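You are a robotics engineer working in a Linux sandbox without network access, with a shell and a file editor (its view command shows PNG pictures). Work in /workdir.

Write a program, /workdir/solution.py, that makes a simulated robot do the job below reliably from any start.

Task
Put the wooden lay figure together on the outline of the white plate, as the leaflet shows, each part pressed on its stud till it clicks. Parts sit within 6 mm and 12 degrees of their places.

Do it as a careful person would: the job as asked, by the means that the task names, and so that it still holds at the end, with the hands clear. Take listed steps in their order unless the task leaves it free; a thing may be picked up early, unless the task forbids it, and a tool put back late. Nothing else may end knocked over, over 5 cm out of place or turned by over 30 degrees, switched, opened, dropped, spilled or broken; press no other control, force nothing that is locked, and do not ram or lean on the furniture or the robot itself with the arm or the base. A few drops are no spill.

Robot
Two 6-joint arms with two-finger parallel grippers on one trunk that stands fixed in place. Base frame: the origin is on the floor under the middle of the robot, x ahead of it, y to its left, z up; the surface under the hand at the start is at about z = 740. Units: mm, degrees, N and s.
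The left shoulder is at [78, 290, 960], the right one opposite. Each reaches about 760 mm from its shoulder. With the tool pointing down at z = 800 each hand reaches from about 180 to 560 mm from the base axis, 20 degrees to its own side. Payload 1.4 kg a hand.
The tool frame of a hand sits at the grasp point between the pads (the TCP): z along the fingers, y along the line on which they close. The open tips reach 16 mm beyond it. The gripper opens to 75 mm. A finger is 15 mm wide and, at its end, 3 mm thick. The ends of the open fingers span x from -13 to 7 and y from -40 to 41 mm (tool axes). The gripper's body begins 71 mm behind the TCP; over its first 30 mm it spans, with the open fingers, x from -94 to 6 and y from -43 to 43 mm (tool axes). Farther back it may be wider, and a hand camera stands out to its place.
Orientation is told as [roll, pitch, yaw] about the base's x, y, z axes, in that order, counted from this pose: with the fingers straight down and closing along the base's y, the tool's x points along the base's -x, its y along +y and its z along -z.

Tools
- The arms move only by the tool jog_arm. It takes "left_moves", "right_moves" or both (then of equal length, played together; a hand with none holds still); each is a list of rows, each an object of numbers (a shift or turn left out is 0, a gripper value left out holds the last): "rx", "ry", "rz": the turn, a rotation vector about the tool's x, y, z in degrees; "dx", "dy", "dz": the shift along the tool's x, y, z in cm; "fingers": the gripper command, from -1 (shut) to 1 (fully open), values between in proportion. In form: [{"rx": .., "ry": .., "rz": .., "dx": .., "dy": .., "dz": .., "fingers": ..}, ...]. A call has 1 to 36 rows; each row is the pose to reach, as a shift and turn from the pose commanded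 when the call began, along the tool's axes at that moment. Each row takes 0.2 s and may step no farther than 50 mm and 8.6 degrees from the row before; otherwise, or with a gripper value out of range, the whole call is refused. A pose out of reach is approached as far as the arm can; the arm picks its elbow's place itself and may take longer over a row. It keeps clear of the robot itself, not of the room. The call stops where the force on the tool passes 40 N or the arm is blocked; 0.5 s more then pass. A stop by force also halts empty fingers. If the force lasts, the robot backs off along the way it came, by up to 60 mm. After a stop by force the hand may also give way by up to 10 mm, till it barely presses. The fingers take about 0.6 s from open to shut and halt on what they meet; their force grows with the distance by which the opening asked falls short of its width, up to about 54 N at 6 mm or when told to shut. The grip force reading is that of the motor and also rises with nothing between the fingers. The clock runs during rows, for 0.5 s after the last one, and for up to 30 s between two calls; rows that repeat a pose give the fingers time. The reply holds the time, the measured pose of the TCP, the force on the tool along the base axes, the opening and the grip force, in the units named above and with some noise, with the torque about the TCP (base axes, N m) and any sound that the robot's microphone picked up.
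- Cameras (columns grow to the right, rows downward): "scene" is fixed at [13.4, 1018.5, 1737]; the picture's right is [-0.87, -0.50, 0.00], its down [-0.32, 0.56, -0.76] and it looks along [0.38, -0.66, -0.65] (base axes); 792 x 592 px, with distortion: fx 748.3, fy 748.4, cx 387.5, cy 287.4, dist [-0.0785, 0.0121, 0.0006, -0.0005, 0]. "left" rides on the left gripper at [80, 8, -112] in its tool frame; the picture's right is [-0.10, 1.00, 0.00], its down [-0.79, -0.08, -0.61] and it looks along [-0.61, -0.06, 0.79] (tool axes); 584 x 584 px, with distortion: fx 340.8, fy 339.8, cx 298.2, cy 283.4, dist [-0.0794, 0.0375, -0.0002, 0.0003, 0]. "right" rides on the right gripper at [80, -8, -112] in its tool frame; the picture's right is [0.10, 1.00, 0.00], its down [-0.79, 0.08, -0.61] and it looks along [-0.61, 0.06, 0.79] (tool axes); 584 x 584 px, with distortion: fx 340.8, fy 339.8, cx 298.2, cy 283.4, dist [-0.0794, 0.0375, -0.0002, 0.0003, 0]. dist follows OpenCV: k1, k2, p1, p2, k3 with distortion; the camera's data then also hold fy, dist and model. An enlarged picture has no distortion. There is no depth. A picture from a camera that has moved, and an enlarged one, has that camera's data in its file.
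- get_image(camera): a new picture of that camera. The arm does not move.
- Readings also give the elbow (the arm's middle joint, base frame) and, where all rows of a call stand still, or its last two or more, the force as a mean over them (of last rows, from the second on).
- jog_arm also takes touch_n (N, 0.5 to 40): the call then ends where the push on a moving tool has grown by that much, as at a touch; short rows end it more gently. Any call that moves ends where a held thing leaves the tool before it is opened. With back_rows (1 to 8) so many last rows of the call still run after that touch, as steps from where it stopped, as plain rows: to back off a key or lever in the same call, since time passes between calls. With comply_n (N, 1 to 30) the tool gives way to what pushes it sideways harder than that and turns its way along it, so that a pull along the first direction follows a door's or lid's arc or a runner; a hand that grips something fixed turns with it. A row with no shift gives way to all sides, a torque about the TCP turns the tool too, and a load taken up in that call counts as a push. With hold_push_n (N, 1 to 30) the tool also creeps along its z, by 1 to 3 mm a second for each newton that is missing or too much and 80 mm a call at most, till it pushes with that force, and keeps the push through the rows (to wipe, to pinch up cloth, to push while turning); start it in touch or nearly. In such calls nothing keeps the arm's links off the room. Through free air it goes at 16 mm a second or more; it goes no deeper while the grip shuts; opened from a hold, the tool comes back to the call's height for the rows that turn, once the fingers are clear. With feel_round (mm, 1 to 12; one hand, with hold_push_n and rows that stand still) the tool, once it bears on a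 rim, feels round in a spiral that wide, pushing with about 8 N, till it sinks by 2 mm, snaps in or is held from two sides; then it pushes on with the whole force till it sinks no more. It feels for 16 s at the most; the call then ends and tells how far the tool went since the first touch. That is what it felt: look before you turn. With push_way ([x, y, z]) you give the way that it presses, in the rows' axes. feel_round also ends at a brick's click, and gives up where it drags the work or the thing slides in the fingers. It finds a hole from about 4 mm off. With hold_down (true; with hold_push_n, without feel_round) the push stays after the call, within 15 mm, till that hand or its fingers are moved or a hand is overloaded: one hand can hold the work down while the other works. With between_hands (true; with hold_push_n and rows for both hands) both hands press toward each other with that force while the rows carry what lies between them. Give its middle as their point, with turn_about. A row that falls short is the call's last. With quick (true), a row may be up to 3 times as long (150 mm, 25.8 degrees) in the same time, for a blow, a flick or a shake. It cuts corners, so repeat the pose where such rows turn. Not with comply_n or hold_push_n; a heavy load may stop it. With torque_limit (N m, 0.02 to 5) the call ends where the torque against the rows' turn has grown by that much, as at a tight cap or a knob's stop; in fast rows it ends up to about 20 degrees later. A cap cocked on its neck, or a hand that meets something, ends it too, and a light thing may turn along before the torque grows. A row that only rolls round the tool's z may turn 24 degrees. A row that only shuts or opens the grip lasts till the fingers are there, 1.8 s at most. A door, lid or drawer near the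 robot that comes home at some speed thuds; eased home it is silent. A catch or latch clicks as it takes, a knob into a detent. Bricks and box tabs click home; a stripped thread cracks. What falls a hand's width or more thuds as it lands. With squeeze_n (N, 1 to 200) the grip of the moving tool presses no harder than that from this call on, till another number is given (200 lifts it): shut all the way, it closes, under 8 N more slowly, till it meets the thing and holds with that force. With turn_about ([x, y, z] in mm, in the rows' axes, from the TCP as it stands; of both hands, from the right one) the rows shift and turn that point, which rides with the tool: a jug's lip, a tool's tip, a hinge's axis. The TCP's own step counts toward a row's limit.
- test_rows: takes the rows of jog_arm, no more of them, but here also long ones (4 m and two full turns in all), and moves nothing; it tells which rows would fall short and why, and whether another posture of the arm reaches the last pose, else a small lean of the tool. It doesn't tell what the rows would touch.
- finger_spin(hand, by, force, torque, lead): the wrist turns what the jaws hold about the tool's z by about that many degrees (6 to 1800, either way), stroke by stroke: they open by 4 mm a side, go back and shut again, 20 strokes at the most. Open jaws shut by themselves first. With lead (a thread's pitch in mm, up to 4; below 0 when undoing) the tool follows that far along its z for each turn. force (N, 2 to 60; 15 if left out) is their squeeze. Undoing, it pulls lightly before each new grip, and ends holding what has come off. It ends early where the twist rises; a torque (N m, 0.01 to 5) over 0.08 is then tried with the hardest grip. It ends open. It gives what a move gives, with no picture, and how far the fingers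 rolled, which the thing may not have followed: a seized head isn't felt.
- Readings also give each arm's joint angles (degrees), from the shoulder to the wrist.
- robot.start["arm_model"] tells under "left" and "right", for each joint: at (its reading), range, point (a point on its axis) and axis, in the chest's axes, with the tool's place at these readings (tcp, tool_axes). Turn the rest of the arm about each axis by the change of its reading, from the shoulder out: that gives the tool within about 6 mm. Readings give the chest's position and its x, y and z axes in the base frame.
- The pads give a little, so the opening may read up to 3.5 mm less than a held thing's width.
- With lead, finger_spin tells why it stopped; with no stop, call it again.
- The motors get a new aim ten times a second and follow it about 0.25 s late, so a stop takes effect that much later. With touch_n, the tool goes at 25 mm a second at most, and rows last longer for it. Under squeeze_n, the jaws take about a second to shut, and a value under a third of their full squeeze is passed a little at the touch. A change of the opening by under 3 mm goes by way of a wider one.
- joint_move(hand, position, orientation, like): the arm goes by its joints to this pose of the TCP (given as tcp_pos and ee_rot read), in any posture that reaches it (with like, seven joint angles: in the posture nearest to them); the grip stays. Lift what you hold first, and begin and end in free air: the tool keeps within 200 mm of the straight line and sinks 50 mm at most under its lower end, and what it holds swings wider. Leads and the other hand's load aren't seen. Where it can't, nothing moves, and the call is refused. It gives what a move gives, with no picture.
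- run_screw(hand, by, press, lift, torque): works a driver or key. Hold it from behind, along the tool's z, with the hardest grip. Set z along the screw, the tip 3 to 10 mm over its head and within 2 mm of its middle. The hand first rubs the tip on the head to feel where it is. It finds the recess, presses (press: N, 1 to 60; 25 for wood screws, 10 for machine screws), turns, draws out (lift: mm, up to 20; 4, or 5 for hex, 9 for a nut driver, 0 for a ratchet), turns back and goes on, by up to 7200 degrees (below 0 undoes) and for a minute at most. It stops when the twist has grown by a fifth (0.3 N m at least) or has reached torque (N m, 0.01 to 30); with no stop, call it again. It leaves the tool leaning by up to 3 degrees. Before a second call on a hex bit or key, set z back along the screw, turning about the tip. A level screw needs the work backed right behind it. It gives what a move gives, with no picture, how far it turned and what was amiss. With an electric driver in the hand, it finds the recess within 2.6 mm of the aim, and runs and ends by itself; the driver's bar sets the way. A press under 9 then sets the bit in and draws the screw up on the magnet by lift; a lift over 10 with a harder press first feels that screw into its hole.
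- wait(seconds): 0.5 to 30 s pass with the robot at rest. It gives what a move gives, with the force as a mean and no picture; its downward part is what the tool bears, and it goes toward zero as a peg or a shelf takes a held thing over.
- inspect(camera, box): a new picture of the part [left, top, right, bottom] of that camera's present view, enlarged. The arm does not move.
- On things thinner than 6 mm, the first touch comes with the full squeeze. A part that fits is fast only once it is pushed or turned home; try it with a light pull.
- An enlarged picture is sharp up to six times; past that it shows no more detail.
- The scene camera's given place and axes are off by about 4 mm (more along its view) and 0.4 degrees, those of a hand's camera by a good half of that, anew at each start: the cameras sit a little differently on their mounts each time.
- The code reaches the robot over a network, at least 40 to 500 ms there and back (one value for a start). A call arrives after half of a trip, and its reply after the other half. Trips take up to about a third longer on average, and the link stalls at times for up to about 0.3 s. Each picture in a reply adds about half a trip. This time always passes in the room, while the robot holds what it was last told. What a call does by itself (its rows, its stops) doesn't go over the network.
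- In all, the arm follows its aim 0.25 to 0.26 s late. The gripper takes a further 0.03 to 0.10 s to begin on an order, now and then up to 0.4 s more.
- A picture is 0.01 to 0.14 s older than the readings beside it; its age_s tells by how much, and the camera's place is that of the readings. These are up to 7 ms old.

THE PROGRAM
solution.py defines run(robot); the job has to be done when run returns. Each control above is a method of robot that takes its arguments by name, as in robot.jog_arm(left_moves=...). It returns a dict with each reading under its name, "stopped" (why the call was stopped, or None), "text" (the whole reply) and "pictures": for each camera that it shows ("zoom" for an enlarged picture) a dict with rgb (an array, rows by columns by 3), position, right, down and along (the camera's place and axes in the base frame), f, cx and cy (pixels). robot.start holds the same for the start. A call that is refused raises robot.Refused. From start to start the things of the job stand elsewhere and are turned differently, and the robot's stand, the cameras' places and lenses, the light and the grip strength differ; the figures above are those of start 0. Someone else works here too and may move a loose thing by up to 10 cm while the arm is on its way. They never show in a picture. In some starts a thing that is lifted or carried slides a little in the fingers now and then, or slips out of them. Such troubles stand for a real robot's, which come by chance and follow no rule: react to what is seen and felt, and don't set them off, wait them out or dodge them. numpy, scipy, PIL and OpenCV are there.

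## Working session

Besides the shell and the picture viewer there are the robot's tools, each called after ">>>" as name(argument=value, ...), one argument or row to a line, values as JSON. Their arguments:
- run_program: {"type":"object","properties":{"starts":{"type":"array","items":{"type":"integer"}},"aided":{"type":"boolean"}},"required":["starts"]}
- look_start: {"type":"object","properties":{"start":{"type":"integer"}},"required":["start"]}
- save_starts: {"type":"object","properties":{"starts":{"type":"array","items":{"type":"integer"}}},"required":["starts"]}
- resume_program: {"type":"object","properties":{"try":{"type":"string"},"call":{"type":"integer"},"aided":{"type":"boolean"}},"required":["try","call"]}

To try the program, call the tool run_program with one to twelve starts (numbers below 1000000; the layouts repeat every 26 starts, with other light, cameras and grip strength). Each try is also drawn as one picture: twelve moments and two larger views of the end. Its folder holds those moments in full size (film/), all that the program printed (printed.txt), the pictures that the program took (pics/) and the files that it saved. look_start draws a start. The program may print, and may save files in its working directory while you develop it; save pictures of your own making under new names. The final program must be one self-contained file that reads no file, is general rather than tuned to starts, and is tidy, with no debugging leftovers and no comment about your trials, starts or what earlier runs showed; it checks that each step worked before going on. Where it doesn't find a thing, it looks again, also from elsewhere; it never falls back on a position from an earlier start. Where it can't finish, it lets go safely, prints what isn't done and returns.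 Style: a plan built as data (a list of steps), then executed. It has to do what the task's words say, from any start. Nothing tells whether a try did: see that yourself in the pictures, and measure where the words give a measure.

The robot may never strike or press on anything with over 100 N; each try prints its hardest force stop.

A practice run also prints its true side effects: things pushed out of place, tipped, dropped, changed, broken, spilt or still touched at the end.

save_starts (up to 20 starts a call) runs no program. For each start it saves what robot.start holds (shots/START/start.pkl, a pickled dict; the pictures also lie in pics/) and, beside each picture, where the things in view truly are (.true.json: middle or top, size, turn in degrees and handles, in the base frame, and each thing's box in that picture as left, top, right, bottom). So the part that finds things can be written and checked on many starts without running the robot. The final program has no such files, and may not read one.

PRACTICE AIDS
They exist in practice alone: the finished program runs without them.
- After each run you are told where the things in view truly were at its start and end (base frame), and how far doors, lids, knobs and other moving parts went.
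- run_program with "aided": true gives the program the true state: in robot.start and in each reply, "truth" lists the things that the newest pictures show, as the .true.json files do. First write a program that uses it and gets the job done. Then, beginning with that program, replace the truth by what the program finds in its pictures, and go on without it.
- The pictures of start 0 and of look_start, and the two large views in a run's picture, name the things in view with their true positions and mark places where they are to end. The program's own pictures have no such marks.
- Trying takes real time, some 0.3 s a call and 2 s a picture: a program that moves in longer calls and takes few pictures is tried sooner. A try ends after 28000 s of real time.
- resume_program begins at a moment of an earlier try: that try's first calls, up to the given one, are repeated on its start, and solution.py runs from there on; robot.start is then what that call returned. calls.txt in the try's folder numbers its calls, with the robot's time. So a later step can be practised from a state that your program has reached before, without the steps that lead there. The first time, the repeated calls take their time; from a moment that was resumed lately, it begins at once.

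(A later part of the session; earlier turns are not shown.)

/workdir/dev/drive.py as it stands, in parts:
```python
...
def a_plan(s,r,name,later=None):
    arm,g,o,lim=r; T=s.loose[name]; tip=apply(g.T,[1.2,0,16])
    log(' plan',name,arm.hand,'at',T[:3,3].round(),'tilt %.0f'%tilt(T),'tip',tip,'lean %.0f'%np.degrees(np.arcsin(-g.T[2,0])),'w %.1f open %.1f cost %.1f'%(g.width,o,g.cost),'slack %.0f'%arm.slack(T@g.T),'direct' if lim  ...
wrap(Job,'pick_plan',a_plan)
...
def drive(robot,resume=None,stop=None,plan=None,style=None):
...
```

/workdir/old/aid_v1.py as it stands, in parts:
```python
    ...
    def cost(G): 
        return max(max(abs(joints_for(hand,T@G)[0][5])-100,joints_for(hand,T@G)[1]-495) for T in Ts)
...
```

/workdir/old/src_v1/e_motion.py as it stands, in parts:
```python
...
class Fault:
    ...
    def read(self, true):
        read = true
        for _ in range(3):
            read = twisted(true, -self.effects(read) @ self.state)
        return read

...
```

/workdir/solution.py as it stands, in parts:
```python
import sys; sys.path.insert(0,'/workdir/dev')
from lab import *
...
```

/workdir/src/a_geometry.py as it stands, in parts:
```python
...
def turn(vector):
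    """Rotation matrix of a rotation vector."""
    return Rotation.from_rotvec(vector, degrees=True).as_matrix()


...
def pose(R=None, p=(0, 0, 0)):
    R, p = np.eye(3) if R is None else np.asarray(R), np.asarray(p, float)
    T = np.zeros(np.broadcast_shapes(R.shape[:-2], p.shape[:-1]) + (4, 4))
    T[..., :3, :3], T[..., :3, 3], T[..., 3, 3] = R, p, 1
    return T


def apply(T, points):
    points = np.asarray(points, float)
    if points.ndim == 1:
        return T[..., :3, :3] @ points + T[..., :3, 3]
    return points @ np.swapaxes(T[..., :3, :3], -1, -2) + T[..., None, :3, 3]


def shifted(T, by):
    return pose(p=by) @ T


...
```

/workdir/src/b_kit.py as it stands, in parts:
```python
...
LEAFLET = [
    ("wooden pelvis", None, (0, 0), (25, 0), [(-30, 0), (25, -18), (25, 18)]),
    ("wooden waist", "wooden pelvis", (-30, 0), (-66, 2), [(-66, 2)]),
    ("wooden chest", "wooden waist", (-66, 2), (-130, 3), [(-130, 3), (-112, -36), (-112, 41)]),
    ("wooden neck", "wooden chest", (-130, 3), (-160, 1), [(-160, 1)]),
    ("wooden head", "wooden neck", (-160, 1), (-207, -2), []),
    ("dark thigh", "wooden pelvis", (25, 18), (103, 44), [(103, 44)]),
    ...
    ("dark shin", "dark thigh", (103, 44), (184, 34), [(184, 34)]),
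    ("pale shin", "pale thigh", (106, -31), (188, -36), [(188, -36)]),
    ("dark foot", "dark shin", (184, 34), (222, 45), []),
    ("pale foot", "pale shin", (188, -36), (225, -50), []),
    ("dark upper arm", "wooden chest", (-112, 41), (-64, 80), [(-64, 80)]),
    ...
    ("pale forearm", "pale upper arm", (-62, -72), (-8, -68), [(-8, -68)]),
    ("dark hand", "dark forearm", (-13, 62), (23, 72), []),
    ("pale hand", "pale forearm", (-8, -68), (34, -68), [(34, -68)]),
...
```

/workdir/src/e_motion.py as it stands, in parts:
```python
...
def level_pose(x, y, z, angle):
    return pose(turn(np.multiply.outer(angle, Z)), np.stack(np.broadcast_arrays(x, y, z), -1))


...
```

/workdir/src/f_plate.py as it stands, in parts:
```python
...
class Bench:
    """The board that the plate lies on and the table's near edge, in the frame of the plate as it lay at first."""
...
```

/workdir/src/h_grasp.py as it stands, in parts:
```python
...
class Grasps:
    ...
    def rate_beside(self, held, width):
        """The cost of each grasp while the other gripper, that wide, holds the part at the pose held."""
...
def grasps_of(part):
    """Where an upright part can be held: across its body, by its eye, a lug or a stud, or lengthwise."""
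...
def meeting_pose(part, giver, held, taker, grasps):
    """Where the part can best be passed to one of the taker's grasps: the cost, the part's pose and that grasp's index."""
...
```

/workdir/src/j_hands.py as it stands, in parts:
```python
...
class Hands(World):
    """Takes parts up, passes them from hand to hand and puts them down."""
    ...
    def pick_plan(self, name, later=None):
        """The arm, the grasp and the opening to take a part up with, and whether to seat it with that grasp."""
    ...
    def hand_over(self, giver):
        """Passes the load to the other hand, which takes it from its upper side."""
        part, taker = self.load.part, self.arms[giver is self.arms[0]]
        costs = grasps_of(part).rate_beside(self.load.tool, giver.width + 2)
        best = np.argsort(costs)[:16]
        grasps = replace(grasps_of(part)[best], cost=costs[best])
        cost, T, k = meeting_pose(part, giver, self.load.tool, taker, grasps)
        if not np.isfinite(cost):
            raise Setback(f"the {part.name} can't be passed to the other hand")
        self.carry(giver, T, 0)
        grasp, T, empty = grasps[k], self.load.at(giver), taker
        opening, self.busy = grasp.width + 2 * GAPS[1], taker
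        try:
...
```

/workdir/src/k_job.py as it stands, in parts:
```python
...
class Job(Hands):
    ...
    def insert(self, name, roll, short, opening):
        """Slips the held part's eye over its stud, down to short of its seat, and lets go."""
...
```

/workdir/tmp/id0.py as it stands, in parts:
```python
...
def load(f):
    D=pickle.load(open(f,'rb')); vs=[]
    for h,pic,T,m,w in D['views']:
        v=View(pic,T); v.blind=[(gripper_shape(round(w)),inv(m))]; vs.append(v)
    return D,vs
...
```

```bash
cd /workdir; cat src/k_job.py; cat dev/aid.py dev/load.py dev/lab.py
```

```text
# ---------------------------------------------------------------------------------------------------- the job

WORK_DISTANCE, LONGEST_PULL = 462., 180.  # where the plate's stud is best for the arms; what still leaves it well on the board
NEAR_ENOUGH = np.array([4., 8.])  # of a part's ends and its heading, with some to spare
STYLE = [0]


def lineage(name):
    """The part, the one that it is pressed onto, and so on down to the plate."""
    return [name, *lineage(PARTS[name].parent)] if name else []


def ends(name, T):
    return apply(T, np.outer([0, PARTS[name].length], X))


class Job(Hands):
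    def __init__(self, robot):
        super().__init__(robot)
        self.unheard = 0  # joints that stayed silent however they were pressed

    def look_at_seat(self, arm, name):
        """Measures the held part against the figure, and tells whether both showed."""
        view, sharp = self.look_at_load(arm, [apply(self.plate @ self.seat_of(name), ring((0, 0), 30, 8))], 40)
        return self.sight_plate(arm, view, 4) and sharp

    def insert(self, name, roll, short, opening):
        """Slips the held part's eye over its stud, down to short of its seat, and lets go."""
        arm, part = self.busy, PARTS[name]
        rise, mouth = (STUD_TOP - EYE_BOTTOM, EYE_BOTTOM * Z) if part.parent else (PLATE_STUD_TOP, 0 * Z)

        def seat():
            return self.plate @ self.seat_of(name) @ seat_roll(roll)

        def miss(height):
            return apply(seat(), mouth) + height * Z - apply(self.load.at(arm), mouth)

        view = self.carry(arm, seat(), rise + 24)
        if not self.sight_plate(arm, view, 10, 1.5):
            self.find_plate_again(arm)
            view = self.carry(arm, seat(), rise + 24)
        if part.parent:
            self.refit_placed(view, part.parent)
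        for _ in range(4):
            arm.line(*(shifted(seat() @ self.load.tool, (rise + above) * Z) for above in (8, 4)), pace=7)
            for k, within in enumerate((.35, .45, .5, .55, .65, .8)):
                sharp = self.look_at_seat(arm, name)
                target, point = shifted(seat() @ self.load.tool, (rise + 2) * Z), apply(inv(self.load.tool), mouth)
                if sharp and arm.settle(target, within, point, 0):
                    break
                arm.settle(target, .6, point, 1 if k else 2) if norm(miss(rise + 2)[:2]) > .6 else arm.settle(target, 0, point, 1)
            clicks = self.joints()
            arm.nudge(miss(short)[2] * Z, pace=1.5)
            self.look_at_seat(arm, name)
            if -miss(0)[2] < rise - 2.6 and norm(miss(0)[:2]) < 2.5:
                break
            arm.nudge(miss(rise + 12)[2] * Z)
        else:
            return False
        for _ in range(5 * (short == 0)):
            if self.joints() != clicks:
                break
            arm.nudge(-1.6 * Z)
        self.let_go(arm, opening, level_pose(*seat()[:2, 3], PLATE_TOP, heading(self.load.at(arm))))
        view = arm.look_at(apply(seat(), part.corners), 70)
        self.sight_plate(arm, view, 4, .5)
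        self.placed[name] = inv(self.plate) @ self.loose.pop(name)
        if not self.refit_placed(view, name) or gap(self.placed[name], self.seat_of(name))[0] > 2.2:
            del self.placed[name]
            self.search(name, apply(seat(), part.middle))
            if gap(self.loose[name], seat())[0] < 3 and gap(self.loose[name], seat())[1] < 8:
                self.placed[name] = level_pose(*self.seat_of(name)[:2, 3], 0, heading(inv(self.plate) @ self.loose.pop(name)))
        return True

    def refit_placed(self, view, name):
        """Measures where a part of the figure lies, and tells whether it shows there."""
        part, T = PARTS[name], self.plate @ self.placed[name]
        options = dict(pivot=np.zeros(3), others=self.things(name))
        fit = view.fit([(part, HERE)], T, (.3, .3, 4, .5, .5, .1), (12, 8, 6, 4, 3, 2, 2), **options)
        if fit.share < .6 and fit.seen > 60:
            fit = max(fit, view.search([(part, HERE)], T, (2, 2, 10, 2, 2, 1), 40, .6, **options), key=lambda f: f.share)
        if fit.share < .48 or fit.seen < 100:
            return False
        T = inv(self.plate) @ fit.T
        self.placed[name] = level_pose(*T[:2, 3], 0, heading(T))
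        return True

    def joints(self):
        """How many joints are fast, going by their sounds."""
        return self.sounds.count("snap") - self.sounds.count("pop") + self.unheard

    def press(self, name):
        """Presses a part of the figure down next to its eye with the shut fingertips, till it clicks or for 16 mm."""
        part, relief = PARTS[name], self.relief()
        x = BODY_START + 5 if part.parent else -9
        top = part.skin[norm(part.skin[:, :2] - [x, 0], axis=1) < 3, 2].max()
        T = self.plate @ self.placed[name]
        tips = np.array([T @ pinch((x, 0, top), yaw, lean) for yaw in range(0, 360, 15) for lean in LEANS])
        cost = 12 * (1 - tips[:, 2, 2] ** 2) + ROOM_COST[relief.room(apply(shifted(tips, 3.5 * Z), gripper_points(0.)))] / 2
        costs = [cost + reach_cost(arm.slack(tips) - 2) + (3 - np.einsum("nij,ij->n", tips[:, :3, :3], arm.tool[:3, :3])) / 4
                 + 1.5 * (arm is not self.busy) for arm in self.arms]
        a, k = np.unravel_index(np.argmin(costs), np.shape(costs))
        arm, local = self.arms[a], inv(self.plate) @ tips[k]
        self.travel(arm, shifted(tips[k], 22 * Z), 0)
        self.sight_plate(arm, arm.look_at(apply(T, ring((0, 0), 60, 0)), 20), 6, .5)
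        target = self.plate @ local
        arm.line(shifted(target, 8 * Z), shifted(target, 4 * Z), pace=7)
        arm.settle(shifted(target, 4 * Z), 1, FINGER_TIP * Z, 2)
        clicks = self.joints()
        for step in (target[2, 3] - arm.tool[2, 3] - 3, -2, -2, -2, -3, -4):
            if not arm.nudge(step * Z, pace=2) or self.joints() > clicks:
                break
        arm.jog([shifted(arm.read, rise * Z) for rise in (6, 14, 26, 40, 48, 48)], FULL_OPENING, after=4)
        view = arm.look_at(apply(T, part.corners), 70)
        self.sight_plate(arm, view, 4, .5)
        self.refit_placed(view, name)

    def fasten(self, name):
        """Presses joints, from the named part's on towards the plate and then the others, till all have clicked."""
        chain = lineage(name)
        for joint in chain + [n for n in reversed(self.placed) if n not in chain] + chain:
            if self.joints() >= len(self.placed):
                break
            self.press(joint)
        self.unheard += len(self.placed) - self.joints()

    def off_outline(self, name):
        part, T = PARTS[name], self.placed[name]
        return np.array([norm(ends(name, T) - ends(name, part.seat), axis=1).max(), gap(T, part.seat)[1]])

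    def measure_figure(self):
        """Looks at the figure from above and gives the parts that don't show in their places."""
        unseen = set(self.placed)
        for x in (-130, 20, 150):
            names = [n for n in self.placed if n in unseen and abs(apply(self.placed[n], PARTS[n].middle)[0] - x) < 85]
            if names:
                arm = self.view_from_above(apply(self.plate, x * X), 270, row=165)
                view = arm.look_at(np.vstack([apply(self.plate @ self.placed[n], PARTS[n].corners) for n in names]), 35)
                self.sight_plate(arm, view, 8, 1)
                unseen -= {n for n in names if self.refit_placed(view, n)}
        return unseen

    def turn_joint(self, name):
        """Turns back the joint that does most to bring the named part and those that move with it to their places."""
        options = []
        for joint in lineage(name):
            moved, eye = [n for n in self.placed if joint in lineage(n)], self.placed[joint][:3, 3]
            now = np.vstack([ends(n, self.placed[n]) for n in moved]) - eye
            due = np.vstack([ends(n, PARTS[n].seat) for n in moved]) - eye
            angle = np.degrees(np.arctan2(np.cross(now, due)[:, 2].sum(), (now * due).sum()))
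            handle = [n for n in moved if n.startswith("wooden")][-1] if joint.startswith("wooden") else joint
            options.append((norm(now - due) ** 2 - norm(now @ turn(angle * Z).T - due) ** 2, joint, handle, angle))
        _, joint, handle, angle = max(options)
        T, grasps = self.plate @ self.placed[handle], grasps_of(PARTS[handle])
        costs, openings = self.grasp_costs(handle, grasps, T)
        a, k = np.unravel_index((costs + np.minimum(grasps.seat_cost, 20)).argmin(), costs.shape)
        arm = self.arms[a]
        self.travel(arm, shifted(T @ grasps.T[k], 36 * Z), openings[a, k])
        self.sight_plate(arm, arm.look_at(apply(T, PARTS[handle].corners), 70), 6, .5)
        self.close_on(arm, handle, self.plate @ self.placed[handle], grasps[k], openings[a, k])
        eye, start = apply(self.plate, self.placed[joint][:3, 3]), arm.tool
        arc = [turned_about(eye, turn(share * angle * Z)) @ start for share in np.linspace(0, 1, 7)[1:]]
        arm.line(*arc, pace=3)
        arm.nudge((arc[-1][:3, 3] - arm.tool[:3, 3]) * [.8, .8, 0], pace=2)
        arm.grip(openings[a, k])
        arm.nudge(38 * Z, pace=12)
        for n in self.placed:
            if joint in lineage(n):
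                self.placed[n] = turned_about(apply(inv(self.plate), eye), turn(angle * Z)) @ self.placed[n]
        self.fasten(joint)

    def straighten(self):
        for left in range(5, -1, -1):
            self.measure_figure()
            name = max(self.placed, key=lambda n: (self.off_outline(n) / NEAR_ENOUGH).max())
            if (self.off_outline(name) < NEAR_ENOUGH).all() or not left:
                return
            self.turn_joint(name)

    def find_plate_again(self, arm):
        for distance, reach in ((230, 20), (400, 110)):
            self.view_from_above(self.plate[:3, 3], distance, arm, 170)
            view = arm.look(np.array([.1, 0, .9, .8]) * arm.lens[2])
            if self.load:
                self.refit_load(arm, view)
            if self.sight_plate(arm, view, reach, reach / 3):
                return
        raise Setback("the plate is not where it was")

    def work_place(self):
        frame = self.bench.frame
        return shifted(frame, -X * np.clip(frame[0, 3] - WORK_DISTANCE, 0, LONGEST_PULL))

    def in_the_way(self):
        later = self.work_place()
        return [name for name, T in self.loose.items() if min(
            self.bench.outside(apply(T, PARTS[name].corners), plate)[1].min() for plate in (blend(self.plate, later, .5), later)) < 10]

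    # --------------------------------------------------------------------------------------------------- steps

    def look_round(self):
        self.find_plate()
        for arm in self.arms:
            self.calibrate(arm)
        self.survey()
        for name in PARTS:
            if name not in self.loose:
                self.search(name, self.plate[:3, 3])

    def clear_the_way(self):
        """Moves the parts that lie between the plate and its work place."""
        later = self.work_place()
        for _ in range(2 * len(PARTS)):
            if gap(later, self.plate)[0] < 15 or not self.in_the_way():
                return
            self.pick(self.in_the_way()[0], later)
            self.put_down(later)

    def pull_plate(self):
        """Draws the plate towards the robot by its stud."""
        later = self.work_place()
        grasps = Grasps.at(PLATE, [((0, 0, 5), yaw, 2 * STUD_RADIUS, 0, 0) for yaw in range(0, 180, 15)])
        for _ in range(3):
            if gap(later, self.plate)[0] < 15:
                return
            relief = relief_of(self.bench, self.plate, self.things())
            costs = [grasps.cost + grasps.rate(arm, self.plate, relief)[0] + reach_cost(arm.slack(later @ grasps.T)) for arm in self.arms]
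            a, k = np.unravel_index(np.argmin(costs), np.shape(costs))
            arm = self.arms[a]
            self.travel(arm, shifted(self.plate @ grasps.T[k], 36 * Z), 25)
            if self.sight_plate(arm, arm.look_at(apply(self.plate, ring((0, 0), 70, 0)), 20), 10, 1):
                self.close_on(arm, "plate", self.plate, grasps[k], 25)
                start, way = arm.tool, later[:3, 3] - self.plate[:3, 3]
                for share in np.linspace(0, 1, int(norm(way) / 50) + 2)[1:]:
                    if not arm.line(shifted(start, share * way), pace=10):
                        break
                self.belief.place_plate(shifted(self.plate, arm.tool[:3, 3] - start[:3, 3]), 5)
                arm.grip(25)
                arm.nudge(45 * Z)
            self.find_plate_again(arm)
        raise Setback("the plate doesn't come closer")

    def assemble(self, name):
        """Puts a part on its stud and presses it home."""
        part, pops = PARTS[name], self.sounds.count("pop")
        for _ in range(6):
            if name in self.placed:
                break
            outline = apply(self.plate @ self.seat_of(name), part.corners[::3])[:, None, :2]
            for other, T in list(self.loose.items()):
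                if other != name and norm(outline - apply(T, PARTS[other].corners[::3])[:, :2], axis=2).min() < 14:
                    self.pick(other, self.plate)
                    self.put_down(self.plate)
            direct = self.pick(name)
            held = Grasps.held(self.load, (0, 1.5, 3) if STYLE[0] else (2, 3, 3.5))
            costs, rolls, openings = held.rate_seat(self.busy, self.plate @ self.seat_of(name), self.relief())
            k = (costs + 2 * held.cost).argmin()
            if not (costs[k] < (np.inf if direct else 6) and self.insert(name, rolls[k], held.cost[k], openings[k])):
                self.put_down()
        if name not in self.placed:
            raise Setback(f"the {name} doesn't go on its stud")
        self.fasten(name)
        if self.sounds.count("pop") > pops or (self.off_outline(name) > NEAR_ENOUGH).any():
            self.straighten()

    def go_over_figure(self):
        """Sets right what is off the outline; if a joint has ever popped, presses them all once more."""
        self.straighten()
        if "pop" in self.sounds or self.unheard:
            for name in list(self.placed):
                self.unheard = min(self.unheard, self.unheard + len(self.placed) - self.joints())
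                self.press(name)
                self.fasten(name)
            self.straighten()

    def push_plate_back(self):
        """Pushes the plate's near edge with the open fingers till it lies where it did."""
        home = self.bench.frame
        near = -np.sign(home[0, 1])
        edge = [PLATE_CORNERS[:, 0].mean(), PLATE_CORNERS[1 + (near > 0), 1] + 3 * near, -5.5]
        pushes = np.array([pinch(edge, -90 * near, lean) for lean in (30, 35, 40, 45)])
        costs = [reach_cost(arm.slack(self.plate @ pushes)) + reach_cost(arm.slack(home @ pushes)) + [3, 2, 1, 0] for arm in self.arms]
        a, k = np.unravel_index(np.argmin(costs), np.shape(costs))
        arm, push = self.arms[a], pushes[k]
        for _ in range(3):
            if gap(home, self.plate)[0] < 15:
                return
            before = shifted(push, 14 * near * Y)
            self.travel(arm, shifted(self.plate @ before, 40 * Z), FULL_OPENING)
            self.sight_plate(arm, arm.look(), 8, 1)
            arm.line(self.plate @ before, pace=10)
            arm.settle(self.plate @ before, 2, tries=2)
            start = self.plate
            for share in np.linspace(0, 1, int(gap(start, home)[0] / 35) + 2):
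                if not arm.line(blend(start, home, share) @ push, pace=6):
                    break
            self.belief.place_plate(arm.tool @ inv(push), 5)
            arm.line(arm.tool @ inv(push) @ before, shifted(arm.tool @ inv(push) @ before, 50 * Z))
            self.find_plate_again(arm)
        raise Setback("the plate doesn't go back")

    def withdraw(self):
        if self.busy:
            self.park(self.busy)

    def attempt(self, step, *arguments):
        """Carries out a step, starting afresh with empty hands after a setback; gives what stood in its way, if anything."""
        setbacks = []
        while len(setbacks) < 12 and not any(setbacks.count(s) > 3 for s in setbacks):
            try:
                if self.load:
                    self.put_down() if tilt(self.load.tool) > 180 - OVERTURNED - 20 else self.unload()
                getattr(self, step)(*arguments)
                return None
            except (Setback, self.robot.Refused) as setback:
                setbacks.append(str(setback))
                self.note(setback)
        return setbacks[-1]

    def note(self, setback):
        pass


PLAN = ([("look_round",), ("clear_the_way",), ("pull_plate",)] + [("assemble", row[0]) for row in LEAFLET]
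        + [("go_over_figure",), ("push_plate_back",), ("withdraw",)])
from load import *
np.set_printoptions(linewidth=200,suppress=True,precision=1)
def truth_pose(t):
    name={'red handbag':'red bag'}.get(t['name'],t['name']); p=PARTS[name]
    c=p.corners@p.seat[:3,:3].T; mid=(c.min(0)+c.max(0))/2
    R=turn(Z*t['yaw']); return name,pose(R@p.seat[:3,:3],np.array(t['centre'])-R@mid)
def truths(r): return {{'red handbag':'red bag'}.get(t['name'],t['name']):t for t in r.get('truth',[])}
class Spy:
    "wraps the robot: logs stops and sounds, keeps the truth and the last picture"
    def __init__(s,robot): s.r=robot; s.start=robot.start; s.Refused=robot.Refused; s.truth=truths(robot.start); s.n=0; s.t=robot.start.get('t',0)
    def __getattr__(s,k):
        f=getattr(s.r,k)
        def call(**a):
            r=f(**a); s.n+=1; s.last=r; s.t=r.get('t',s.t)
            s.fresh=truths(r); s.truth.update(s.fresh)
            odd=[l for l in r['text'].split('\n') if l.startswith(('heard','stopped')) or 'reach' in l]
            if odd: print('   !! call',s.n,'t',s.t,[o[:400] for o in odd])
            return r
        return call
import glob,os
os.environ.setdefault('OMP_NUM_THREADS','1'); os.environ.setdefault('OPENBLAS_NUM_THREADS','1')
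for _f in sorted(glob.glob('/workdir/src/*.py')): exec(compile(open(_f).read(),_f,'exec'))
import pickle,time
def overlay(view,items,scale=1.0,crop=None):
    im=cv2.resize(view.rgb[:,:,::-1],None,fx=scale,fy=scale,interpolation=cv2.INTER_CUBIC if scale>1 else cv2.INTER_AREA)
    for group,T,*o in items:
        c=view.outline(group,T,o[0] if o else ())
        for u,k in zip((view.project(apply(T,c.points))+.5)*scale-.5,c.kinds):
            cv2.circle(im,(int(u[0]*16),int(u[1]*16)),10,[(0,255,0),(255,0,0),(0,0,255),(255,0,255)][int(k)],-1,cv2.LINE_AA,4)
    return im
def montage(ims,cols,path,size=None):
    size=size or ims[0].shape[1::-1]
    ims=[cv2.resize(i,size,interpolation=cv2.INTER_AREA) for i in ims]
    while len(ims)%cols: ims.append(np.zeros_like(ims[0]))
    cv2.imwrite(path,np.vstack([np.hstack(ims[i:i+cols]) for i in range(0,len(ims),cols)]))
I4=np.eye(4)
from drive import *
import drive as D
def begin(robot,path):
    robot=Spy(robot); CLOCK[0]=time.time(); job,i=restore(robot,path); JOB[0]=job; job.strays=[]
    job.out=open('log.txt','w'); job.real=sys.stdout; sys.stdout=job.out
    return job
def end(job):
    job.out.flush(); sys.stdout=job.real; print('sounds',job.sounds)
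def poke(job,arm,name,at,steps,step=1.,until=None,yaw=None):
    part=PARTS[name]; top=part.skin[norm(part.skin[:,:2]-at,axis=1)<3,2].max(); T=job.plate@job.placed[name]
    tips=np.array([T@pinch((*at,top),y,l) for y in range(0,360,15) for l in (0,10,20,30)])
    cost=3*(1-tips[:,2,2]**2)+reach_cost(arm.slack(tips)); local=inv(job.plate)@tips[cost.argmin()]
    job.travel(arm,shifted(job.plate@local,22*Z),0)
    job.sight_plate(arm,arm.look_at(apply(T,ring((0,0),60,0)),20),6,.5)
    target=job.plate@local
    arm.line(shifted(target,4*Z),pace=8); arm.settle(shifted(target,2.5*Z),.8,FINGER_TIP*Z)
    n=len(job.sounds); log('POKE',name,at,'F0',arm.force)
    for i in range(steps):
        arm.nudge(-step*Z); log('   poke',i,'tip',apply(arm.tool,16*Z)-apply(target,16*Z),'F',arm.force)
        if until and until in job.sounds[n:]: break
    arm.nudge(25*Z)
def peek(job,arm,names,tag,lean=35,yaw=0):
    "zoomed oblique pictures of joints"
    ims=[]; mid=np.mean([apply(job.plate@job.placed[n],[0,0,12]) for n in names],0)
    R=turn(yaw*Z)@turn(-lean*Y)@DOWN; ray=arm.camera[:3,:3]@unit([0,(150-arm.lens[1][1])/arm.lens[0],1])
    T=pose(R,mid-R@(175*ray+arm.camera[:3,3])); log('peek low',apply(T,gripper_points(75.))[:,2].min(),'slack',arm.slack(T))
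    job.travel(arm,T,75); job.sight_plate(arm,arm.look_at(mid+ring((0,0),70,0),20),6,.5)
    for n in names:
        v=arm.look_at(apply(job.plate@job.placed[n],[[0,0,12.]]),0); ims.append(v.rgb[:,:,::-1].copy())
        pickle.dump((v.rgb,v.f,v.centre,v.T,job.plate,job.placed),open('peek_%s_%s.pkl'%(tag,n.replace(' ','_')),'wb'))
    montage(ims,len(ims),'peek_%s.jpg'%tag)
def shove(job,arm,name,at,way,steps,until='pop'):
    "fingertips beside a point of the part (part frame), then sideways"
    T=job.plate@job.placed[name]; way=unit(way); yaw=np.degrees(np.arctan2(way[1],way[0]))+90
    tips=np.array([T@pinch(np.array(at)-way*6,yaw+y,l) for y in (0,180) for l in (0,10,20,30)])
    cost=3*(1-tips[:,2,2]**2)+reach_cost(arm.slack(tips)); local=inv(job.plate)@tips[cost.argmin()]
    job.travel(arm,shifted(job.plate@local,30*Z),0); job.sight_plate(arm,arm.look_at(apply(T,ring((0,0),60,0)),20),6,.5)
    target=job.plate@local; arm.line(target,pace=8); arm.settle(target,.8,FINGER_TIP*Z)
    n=len(job.sounds); log('SHOVE',name,at,'F0',arm.force); w=T[:3,:3]@way
    for i in range(steps):
        arm.nudge(w); log('   shove',i,'tip %.1f F %.1f'%((apply(arm.tool,16*Z)-apply(target,16*Z))@w,arm.force@w))
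        if until in job.sounds[n:]: break
    arm.nudge(-5*w); arm.nudge(30*Z)
def remeasure(job,arm):
    job.view_from_above(job.plate[:3,3]+30*Y,200,arm,150); v=arm.look_at(apply(job.plate,ring((-30,0),90,0)),0); job.sight_plate(arm,v,6,2)
    for n in job.placed: job.refit_placed(v,n)
```

```bash
cd /workdir; ls tmp | tail -30; ls -t tmp/*.py | head -3; cat $(ls -t tmp/*.py | head -1); ls shots runs
```

```text
outline.pkl
p0.png
p1.png
p2.png
p3.png
p4.png
p5.png
pl0.py
pl1.py
plates.pkl
prof.py
q0.py
q1.py
q2.py
q3.py
q4.py
rect.py
rect0.png
rect1.png
rect10.png
rect11.png
rect2.png
rect3.png
rect4.png
rect5.png
rect6.png
rect7.png
rect8.png
rect9.png
sv.py
tmp/fg.py
tmp/pl1.py
tmp/q4.py
from id0 import *
def tips(w):
    return Shape([np.vstack([[[x,s*(w/2+y),z] for x in (x0,x1) for y in (y0,y1)] for z,x0,x1,y0,y1 in FINGER[:2]]) for s in (-1,1)])
ims=[]
for f in sorted(glob.glob('runs/01[56]_start*/survey.pkl')):
    D=pickle.load(open(f,'rb')); row=[]
    for h,w,pic,m in D['fingers']:
        v=View(pic,m); sh=tips(w)
        k=sh.edge[:,2]>-11.5; sh.edge,sh.owner,sh.sharp=sh.edge[k],sh.owner[k],sh.sharp[k]*False
        fit=v.fit([(sh,I4)],I4,(.3,.3,.3,3,3,3),(12,8,6,4,3,2,2))
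        row.append('%s %.2f %s'%(h[0],fit.share,fit.T[:3,3].round(1)))
        if len(ims)<6: ims.append(overlay(v,[([(sh,I4)],fit.T)]))
    print(f[9:16],*row)
montage(ims,3,'tmp/p0.png')
runs:
002_start1
003_start0
004_start5
005_start5
006_start0
006_start1
006_start10
006_start11
006_start2
006_start3
006_start4
006_start5
006_start6
006_start7
006_start8
006_start9
007_start2
007_start8
008_start8
009_start8
010_start8
011_start8
012_start8
013_start8
014_start0
014_start1
014_start2
014_start3
014_start4
014_start5
015_start1
015_start3
016_start0
016_start10
016_start2
016_start5
016_start6
016_start7
016_start9
017_start11
017_start8
018_start11
018_start8
019_start8
020_start8
021_start8
022_start8
023_start8
024_start0
024_start3

shots:
0
1
10
11
12
2
3
4
5
6
7
8
9
```

```bash
cd /workdir; cat > tmp/ho.py <<'E'
import sys; sys.path.insert(0,'/workdir/dev')
from drive import *
class R:
    n=0
    start=pickle.load(open('/workdir/shots/8/start.pkl','rb'))
    def wait(s,**k): return s.start
R.start.setdefault('text','')
st,i,n=pickle.load(open('/workdir/runs/018_start8/ck/03_0169.pkl','rb'))
job=Job(R()); vars(job.belief).update(st['belief']); job.bench=Bench.__new__(Bench); vars(job.bench).update(st['bench'])
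JOB[0]=job
rng=np.random.default_rng(0)
N=int(sys.argv[1])
for name,rolls in (('pale shin',(90,150,180)),('wooden neck',(90,150,180)),('pale foot',(90,130,180)),('wooden pelvis',(90,180)),('wooden chest',(180,)),('red bag',(90,180)),('wooden head',(150,180)),('dark hand',(90,180)),('wooden waist',(180,))):
  for roll in rolls:
    part=PARTS[name]; T=level_pose(400,rng.uniform(-300,300),0,rng.uniform(0,360))@pose(turn(roll*X)); T=shifted(T,Z*(740-apply(T,part.corners)[:,2].min()))
    job.loose={name:T}; t=time.time()
    try:
        arm,g,o,d=Hands.pick_plan(job,name)
    except Setback as e: print(name,roll,e); continue
    taker=job.arms[arm is job.arms[0]]
    costs=grasps_of(part).rate_beside(g.T,g.width+2); best=np.argsort(costs)[:min(N,np.isfinite(costs).sum())]
    gr=replace(grasps_of(part)[best],cost=costs[best]); c,P,k=meeting_pose(part,arm,g.T,taker,gr)
    print(name,roll,arm.hand,'n',np.isfinite(costs).sum(),'cost %.1f'%c,'k',k,'gc %.1f'%gr.cost[k],'angle %.0f'%np.degrees(np.arccos(g.T[:3,2]@gr.T[k][:3,2])),'%.1fs'%(time.time()-t))
E
python tmp/ho.py 80
```

```text
pale shin 90 there is no way to grasp the pale shin
pale shin 150 there is no way to grasp the pale shin
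pale shin 180 there is no way to grasp the pale shin
wooden neck 90 there is no way to grasp the wooden neck
wooden neck 150 there is no way to grasp the wooden neck
wooden neck 180 there is no way to grasp the wooden neck
pale foot 90 there is no way to grasp the pale foot
pale foot 130 there is no way to grasp the pale foot
pale foot 180 there is no way to grasp the pale foot
wooden pelvis 90 right n 38 cost 8.3 k 14 gc 7.4 angle 103 1.1s
wooden pelvis 180 there is no way to grasp the wooden pelvis
wooden chest 180 there is no way to grasp the wooden chest
red bag 90 there is no way to grasp the red bag
red bag 180 there is no way to grasp the red bag
wooden head 150 there is no way to grasp the wooden head
wooden head 180 there is no way to grasp the wooden head
dark hand 90 there is no way to grasp the dark hand
dark hand 180 there is no way to grasp the dark hand
wooden waist 180 there is no way to grasp the wooden waist
```

```bash
cd /workdir; sed -i 's/T=shifted(T,Z\*(740-apply(T,part.corners)\[:,2\].min()))/T=job.bench.rested(part,T,job.plate)/; s/level_pose(400,rng.uniform(-300,300)/level_pose(rng.uniform(330,350),rng.uniform(-250,250)/' tmp/ho.py; python tmp/ho.py 80
```

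```text
pale shin 90 right n 77 cost 9.9 k 38 gc 5.5 angle 100 2.9s
pale shin 150 left n 118 cost 3.2 k 7 gc 2.7 angle 139 3.0s
pale shin 180 left n 167 cost 6.8 k 47 gc 5.0 angle 142 3.4s
wooden neck 90 left n 14 cost 6.0 k 1 gc 4.1 angle 100 3.3s
wooden neck 150 right n 25 cost 6.2 k 5 gc 4.4 angle 130 3.2s
wooden neck 180 left n 79 cost 8.0 k 22 gc 5.6 angle 141 3.7s
pale foot 90 left n 39 cost 6.1 k 4 gc 4.8 angle 90 1.8s
pale foot 130 left n 61 cost 4.3 k 4 gc 4.2 angle 132 1.8s
pale foot 180 left n 84 cost 7.9 k 14 gc 4.8 angle 140 2.2s
wooden pelvis 90 left n 38 cost 13.0 k 22 gc 8.9 angle 86 1.1s
wooden pelvis 180 left n 65 cost 6.3 k 18 gc 4.8 angle 140 1.1s
wooden chest 180 left n 73 cost 11.1 k 8 gc 6.3 angle 150 1.9s
red bag 90 left n 24 cost 5.4 k 2 gc 4.0 angle 90 1.5s
red bag 180 left n 48 cost 7.9 k 28 gc 5.6 angle 142 1.7s
wooden head 150 left n 57 cost 6.5 k 41 gc 5.8 angle 124 1.4s
wooden head 180 right n 58 cost 10.0 k 34 gc 5.6 angle 142 1.4s
dark hand 90 left n 43 cost 5.5 k 5 gc 4.0 angle 90 2.8s
dark hand 180 left n 90 cost 8.9 k 16 gc 5.7 angle 140 2.9s
wooden waist 180 right n 51 cost 10.0 k 24 gc 5.6 angle 142 2.0s
```

```bash
cd /workdir; python - <<'E'
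import re
p='src/j_hands.py'; s=open(p).read()
s=s.replace("best = np.argsort(costs)[:16]","best = np.argsort(costs)[:80]")
open(p,'w').write(s)
E
cat > solution.py <<'E'
import sys; sys.path.insert(0,'/workdir/dev')
from drive import *
def run(robot): drive(robot)
E
```

```text
(no output)
```

>>> run_program(
  starts=[8,11,1,6],
  aided=true,
)

```text
start 8: the program ran to its end; ended at 4000 s after 2141 calls; force stops 0; side effects: none; picture: runs/025_start8/film.png
truly, at the start (base frame, mm): wooden pelvis middle [517.0, -426.0, 759.0], turned 16.0 degrees; wooden waist middle [433.0, -337.0, 758.0], turned -16.0 degrees; wooden chest middle [562.0, 310.0, 760.0], turned -179.0 degrees; wooden neck middle [496.0, 441.0, 757.0], turned 67.0 degrees; wooden head middle [345.0, 313.0, 760.0], turned 34.0 degrees; pale thigh middle [419.0, 421.0, 759.0], turned 141.0 degrees; pale shin middle [352.0, 86.0, 758.0], turned -177.0 degrees; pale foot middle [297.0, 398.0, 757.0], turned -169.0 degrees; pale upper arm middle [577.0, 412.0, 758.0], turned -159.0 degrees; pale forearm middle [345.0, 25.0, 757.0], turned 38.0 degrees; pale hand middle [352.0, 145.0, 757.0], turned -180.0 degrees; dark thigh middle [365.0, -220.0, 759.0], turned 74.0 degrees; dark shin middle [263.0, -341.0, 749.0], turned -87.0 degrees; dark foot middle [360.0, -45.0, 757.0], turned 164.0 degrees; dark upper arm middle [352.0, -105.0, 758.0], turned 141.0 degrees; dark forearm middle [628.0, -323.0, 757.0], turned 82.0 degrees
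truly, at the end (base frame, mm): wooden pelvis middle [526.0, -1.0, 768.0], turned -91.0 degrees; wooden waist middle [529.0, 44.0, 768.0], turned -96.0 degrees; wooden chest middle [533.0, 94.0, 769.0], turned -91.0 degrees; wooden neck middle [534.0, 141.0, 766.0], turned -91.0 degrees; wooden head middle [532.0, 176.0, 769.0], turned -91.0 degrees; pale thigh middle [501.0, -69.0, 768.0], turned -91.0 degrees; pale shin middle [491.0, -150.0, 767.0], turned -90.0 degrees; pale foot middle [482.0, -206.0, 766.0], turned -91.0 degrees; pale upper arm middle [476.0, 84.0, 767.0], turned -91.0 degrees; pale forearm middle [459.0, 32.0, 766.0], turned -91.0 degrees; pale hand middle [460.0, -16.0, 766.0], turned -90.0 degrees; dark thigh middle [556.0, -68.0, 768.0], turned -91.0 degrees; dark shin middle [563.0, -148.0, 767.0], turned -91.0 degrees; dark foot middle [561.0, -204.0, 766.0], turned -90.0 degrees; dark upper arm middle [591.0, 83.0, 767.0], turned -90.0 degrees; dark forearm middle [601.0, 33.0, 766.0], turned -91.0 degrees
step 23 placed 18 joints 18 unheard 1 snaps 34 pops 17 off 3.6 mm 5.4 deg real 6858 cpu 173

start 11: the program ran to its end; ended at 4259 s after 2851 calls; force stops 0; side effects: none; picture: runs/025_start11/film.png
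truly, at the start (base frame, mm): wooden pelvis middle [532.0, -395.0, 759.0], turned -107.0 degrees; wooden waist middle [525.0, -292.0, 758.0], turned -25.0 degrees; wooden chest middle [657.0, 375.0, 760.0], turned 85.0 degrees; wooden neck middle [494.0, 262.0, 757.0], turned -79.0 degrees; wooden head middle [406.0, 426.0, 760.0], turned -83.0 degrees; pale thigh middle [366.0, 298.0, 759.0], turned -35.0 degrees; pale shin middle [406.0, 201.0, 758.0], turned 28.0 degrees; pale foot middle [540.0, 285.0, 757.0], turned -98.0 degrees; pale upper arm middle [568.0, 526.0, 749.0], turned -12.0 degrees; pale forearm middle [362.0, 24.0, 757.0], turned 140.0 degrees; pale hand middle [402.0, 145.0, 757.0], turned -180.0 degrees; dark thigh middle [402.0, -166.0, 759.0], turned 162.0 degrees; dark shin middle [441.0, -450.0, 758.0], turned 79.0 degrees; dark foot middle [410.0, -45.0, 757.0], turned 164.0 degrees; dark upper arm middle [402.0, -105.0, 758.0], turned 141.0 degrees; dark forearm middle [358.0, -309.0, 757.0], turned -175.0 degrees
truly, at the end (base frame, mm): wooden pelvis middle [579.0, -4.0, 768.0], turned -92.0 degrees; wooden waist middle [583.0, 42.0, 767.0], turned -95.0 degrees; wooden chest middle [589.0, 91.0, 769.0], turned -96.0 degrees; wooden neck middle [590.0, 138.0, 766.0], turned -80.0 degrees; wooden head middle [581.0, 171.0, 769.0], turned -81.0 degrees; pale thigh middle [553.0, -71.0, 768.0], turned -91.0 degrees; pale shin middle [543.0, -152.0, 767.0], turned -91.0 degrees; pale foot middle [534.0, -208.0, 766.0], turned -91.0 degrees; pale upper arm middle [532.0, 86.0, 767.0], turned -96.0 degrees; pale forearm middle [511.0, 36.0, 766.0], turned -96.0 degrees; pale hand middle [508.0, -12.0, 766.0], turned -95.0 degrees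; dark thigh middle [608.0, -71.0, 768.0], turned -91.0 degrees; dark shin middle [615.0, -151.0, 767.0], turned -91.0 degrees; dark foot middle [613.0, -207.0, 766.0], turned -91.0 degrees; dark upper arm middle [646.0, 75.0, 767.0], turned -96.0 degrees; dark forearm middle [651.0, 25.0, 766.0], turned -95.0 degrees
step 23 placed 18 joints 18 unheard 1 snaps 55 pops 38 off 13.1 mm 9.9 deg real 7580 cpu 259 | 347 the right arm was stopped on its way

start 1: the program ran to its end; ended at 464 s after 339 calls; force stops 0; side effects: none; picture: runs/025_start1/film.png
truly, at the start (base frame, mm): wooden pelvis middle [456.0, -409.0, 759.0], turned -94.0 degrees; wooden waist middle [404.0, -529.0, 758.0], turned 134.0 degrees; wooden chest middle [591.0, 270.0, 760.0], turned 122.0 degrees; wooden neck middle [289.0, 281.0, 757.0], turned -6.0 degrees; wooden head middle [366.0, 279.0, 760.0], turned 175.0 degrees; pale thigh middle [468.0, 391.0, 750.0], turned -7.0 degrees; pale shin middle [258.0, -96.0, 748.0], turned -93.0 degrees; pale foot middle [276.0, 119.0, 749.0], turned -94.0 degrees; pale upper arm middle [473.0, 271.0, 758.0], turned 148.0 degrees; pale forearm middle [392.0, 185.0, 757.0], turned 23.0 degrees; pale hand middle [352.0, 45.0, 757.0], turned 180.0 degrees; dark thigh middle [352.0, -266.0, 759.0], turned 162.0 degrees; dark shin middle [564.0, -453.0, 758.0], turned 178.0 degrees; dark foot middle [360.0, -145.0, 757.0], turned 164.0 degrees; dark upper arm middle [318.0, -523.0, 758.0], turned 134.0 degrees; dark forearm middle [362.0, -418.0, 757.0], turned 122.0 degrees
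truly, at the end (base frame, mm): wooden pelvis middle [468.0, -100.0, 768.0], turned -88.0 degrees; wooden waist middle [467.0, -54.0, 768.0], turned -87.0 degrees; wooden chest middle [467.0, -4.0, 769.0], turned -88.0 degrees; wooden neck middle [289.0, 281.0, 757.0], turned -6.0 degrees; wooden head middle [366.0, 279.0, 760.0], turned 175.0 degrees; pale thigh middle [468.0, 391.0, 750.0], turned -7.0 degrees; pale shin middle [258.0, -96.0, 748.0], turned -93.0 degrees; pale foot middle [276.0, 119.0, 749.0], turned -94.0 degrees; pale upper arm middle [473.0, 271.0, 758.0], turned 148.0 degrees; pale forearm middle [392.0, 185.0, 757.0], turned 23.0 degrees; pale hand middle [308.0, 9.0, 757.0], turned -90.0 degrees; dark thigh middle [306.0, -661.0, 750.0], turned 71.0 degrees; dark shin middle [564.0, -453.0, 758.0], turned 178.0 degrees; dark foot middle [409.0, -598.0, 748.0], turned 29.0 degrees; dark upper arm middle [318.0, -523.0, 758.0], turned 134.0 degrees; dark forearm middle [362.0, -418.0, 757.0], turned 122.0 degrees
step 6 placed 3 joints 3 unheard 0 snaps 4 pops 1 off 0.9 mm 0.7 deg real 781 cpu 53 | 308 the grasp on the wooden neck missed | 318 the grasp on the wooden neck missed | 329 the grasp on the wooden neck missed | 339 the grasp on the wooden neck missed | GAVE UP

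start 6: the program ran to its end; ended at 1422 s after 892 calls; force stops 16, the hardest at 48 N; side effects: none; picture: runs/025_start6/film.png
truly, at the start (base frame, mm): wooden pelvis middle [674.0, -403.0, 759.0], turned 8.0 degrees; wooden waist middle [587.0, -442.0, 758.0], turned -133.0 degrees; wooden chest middle [662.0, 210.0, 760.0], turned -179.0 degrees; wooden neck middle [650.0, 324.0, 757.0], turned 20.0 degrees; wooden head middle [592.0, 432.0, 751.0], turned 125.0 degrees; pale thigh middle [464.0, 332.0, 759.0], turned 87.0 degrees; pale shin middle [466.0, -76.0, 758.0], turned 24.0 degrees; pale foot middle [362.0, 15.0, 750.0], turned -92.0 degrees; pale upper arm middle [536.0, 263.0, 758.0], turned -91.0 degrees; pale forearm middle [367.0, 143.0, 748.0], turned 80.0 degrees; pale hand middle [452.0, 45.0, 757.0], turned -180.0 degrees; dark thigh middle [452.0, -266.0, 759.0], turned 162.0 degrees; dark shin middle [461.0, -388.0, 758.0], turned -13.0 degrees; dark foot middle [460.0, -145.0, 757.0], turned 164.0 degrees; dark upper arm middle [483.0, 127.0, 758.0], turned 1.0 degrees; dark forearm middle [381.0, -463.0, 754.0], turned 37.0 degrees
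truly, at the end (base frame, mm): wooden pelvis middle [484.0, -71.0, 768.0], turned -82.0 degrees; wooden waist middle [484.0, -26.0, 768.0], turned -102.0 degrees; wooden chest middle [515.0, 10.0, 770.0], turned -143.0 degrees; wooden neck middle [533.0, 42.0, 768.0], turned -61.0 degrees; wooden head middle [514.0, 71.0, 769.0], turned -62.0 degrees; pale thigh middle [465.0, -141.0, 768.0], turned -88.0 degrees; pale shin middle [472.0, -638.0, 749.0], turned -109.0 degrees; pale foot middle [560.0, -389.0, 757.0], turned -159.0 degrees; pale upper arm middle [537.0, 263.0, 758.0], turned -91.0 degrees; pale forearm middle [423.0, 429.0, 748.0], turned 108.0 degrees; pale hand middle [511.0, -452.0, 757.0], turned -158.0 degrees; dark thigh middle [523.0, -132.0, 768.0], turned -82.0 degrees; dark shin middle [537.0, -209.0, 767.0], turned -90.0 degrees; dark foot middle [441.0, -514.0, 757.0], turned 29.0 degrees; dark upper arm middle [424.0, 199.0, 758.0], turned -106.0 degrees; dark forearm middle [380.0, -463.0, 754.0], turned 36.0 degrees
step 10 placed 8 joints 8 unheard 2 snaps 11 pops 5 off 8.4 mm 15.7 deg real 2737 cpu 105 | 799 the grasp on the wooden head missed | 845 the grasp on the wooden head missed | 860 the grasp on the wooden head missed | 876 the grasp on the wooden head missed | 892 the grasp on the wooden head missed | GAVE UP
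```

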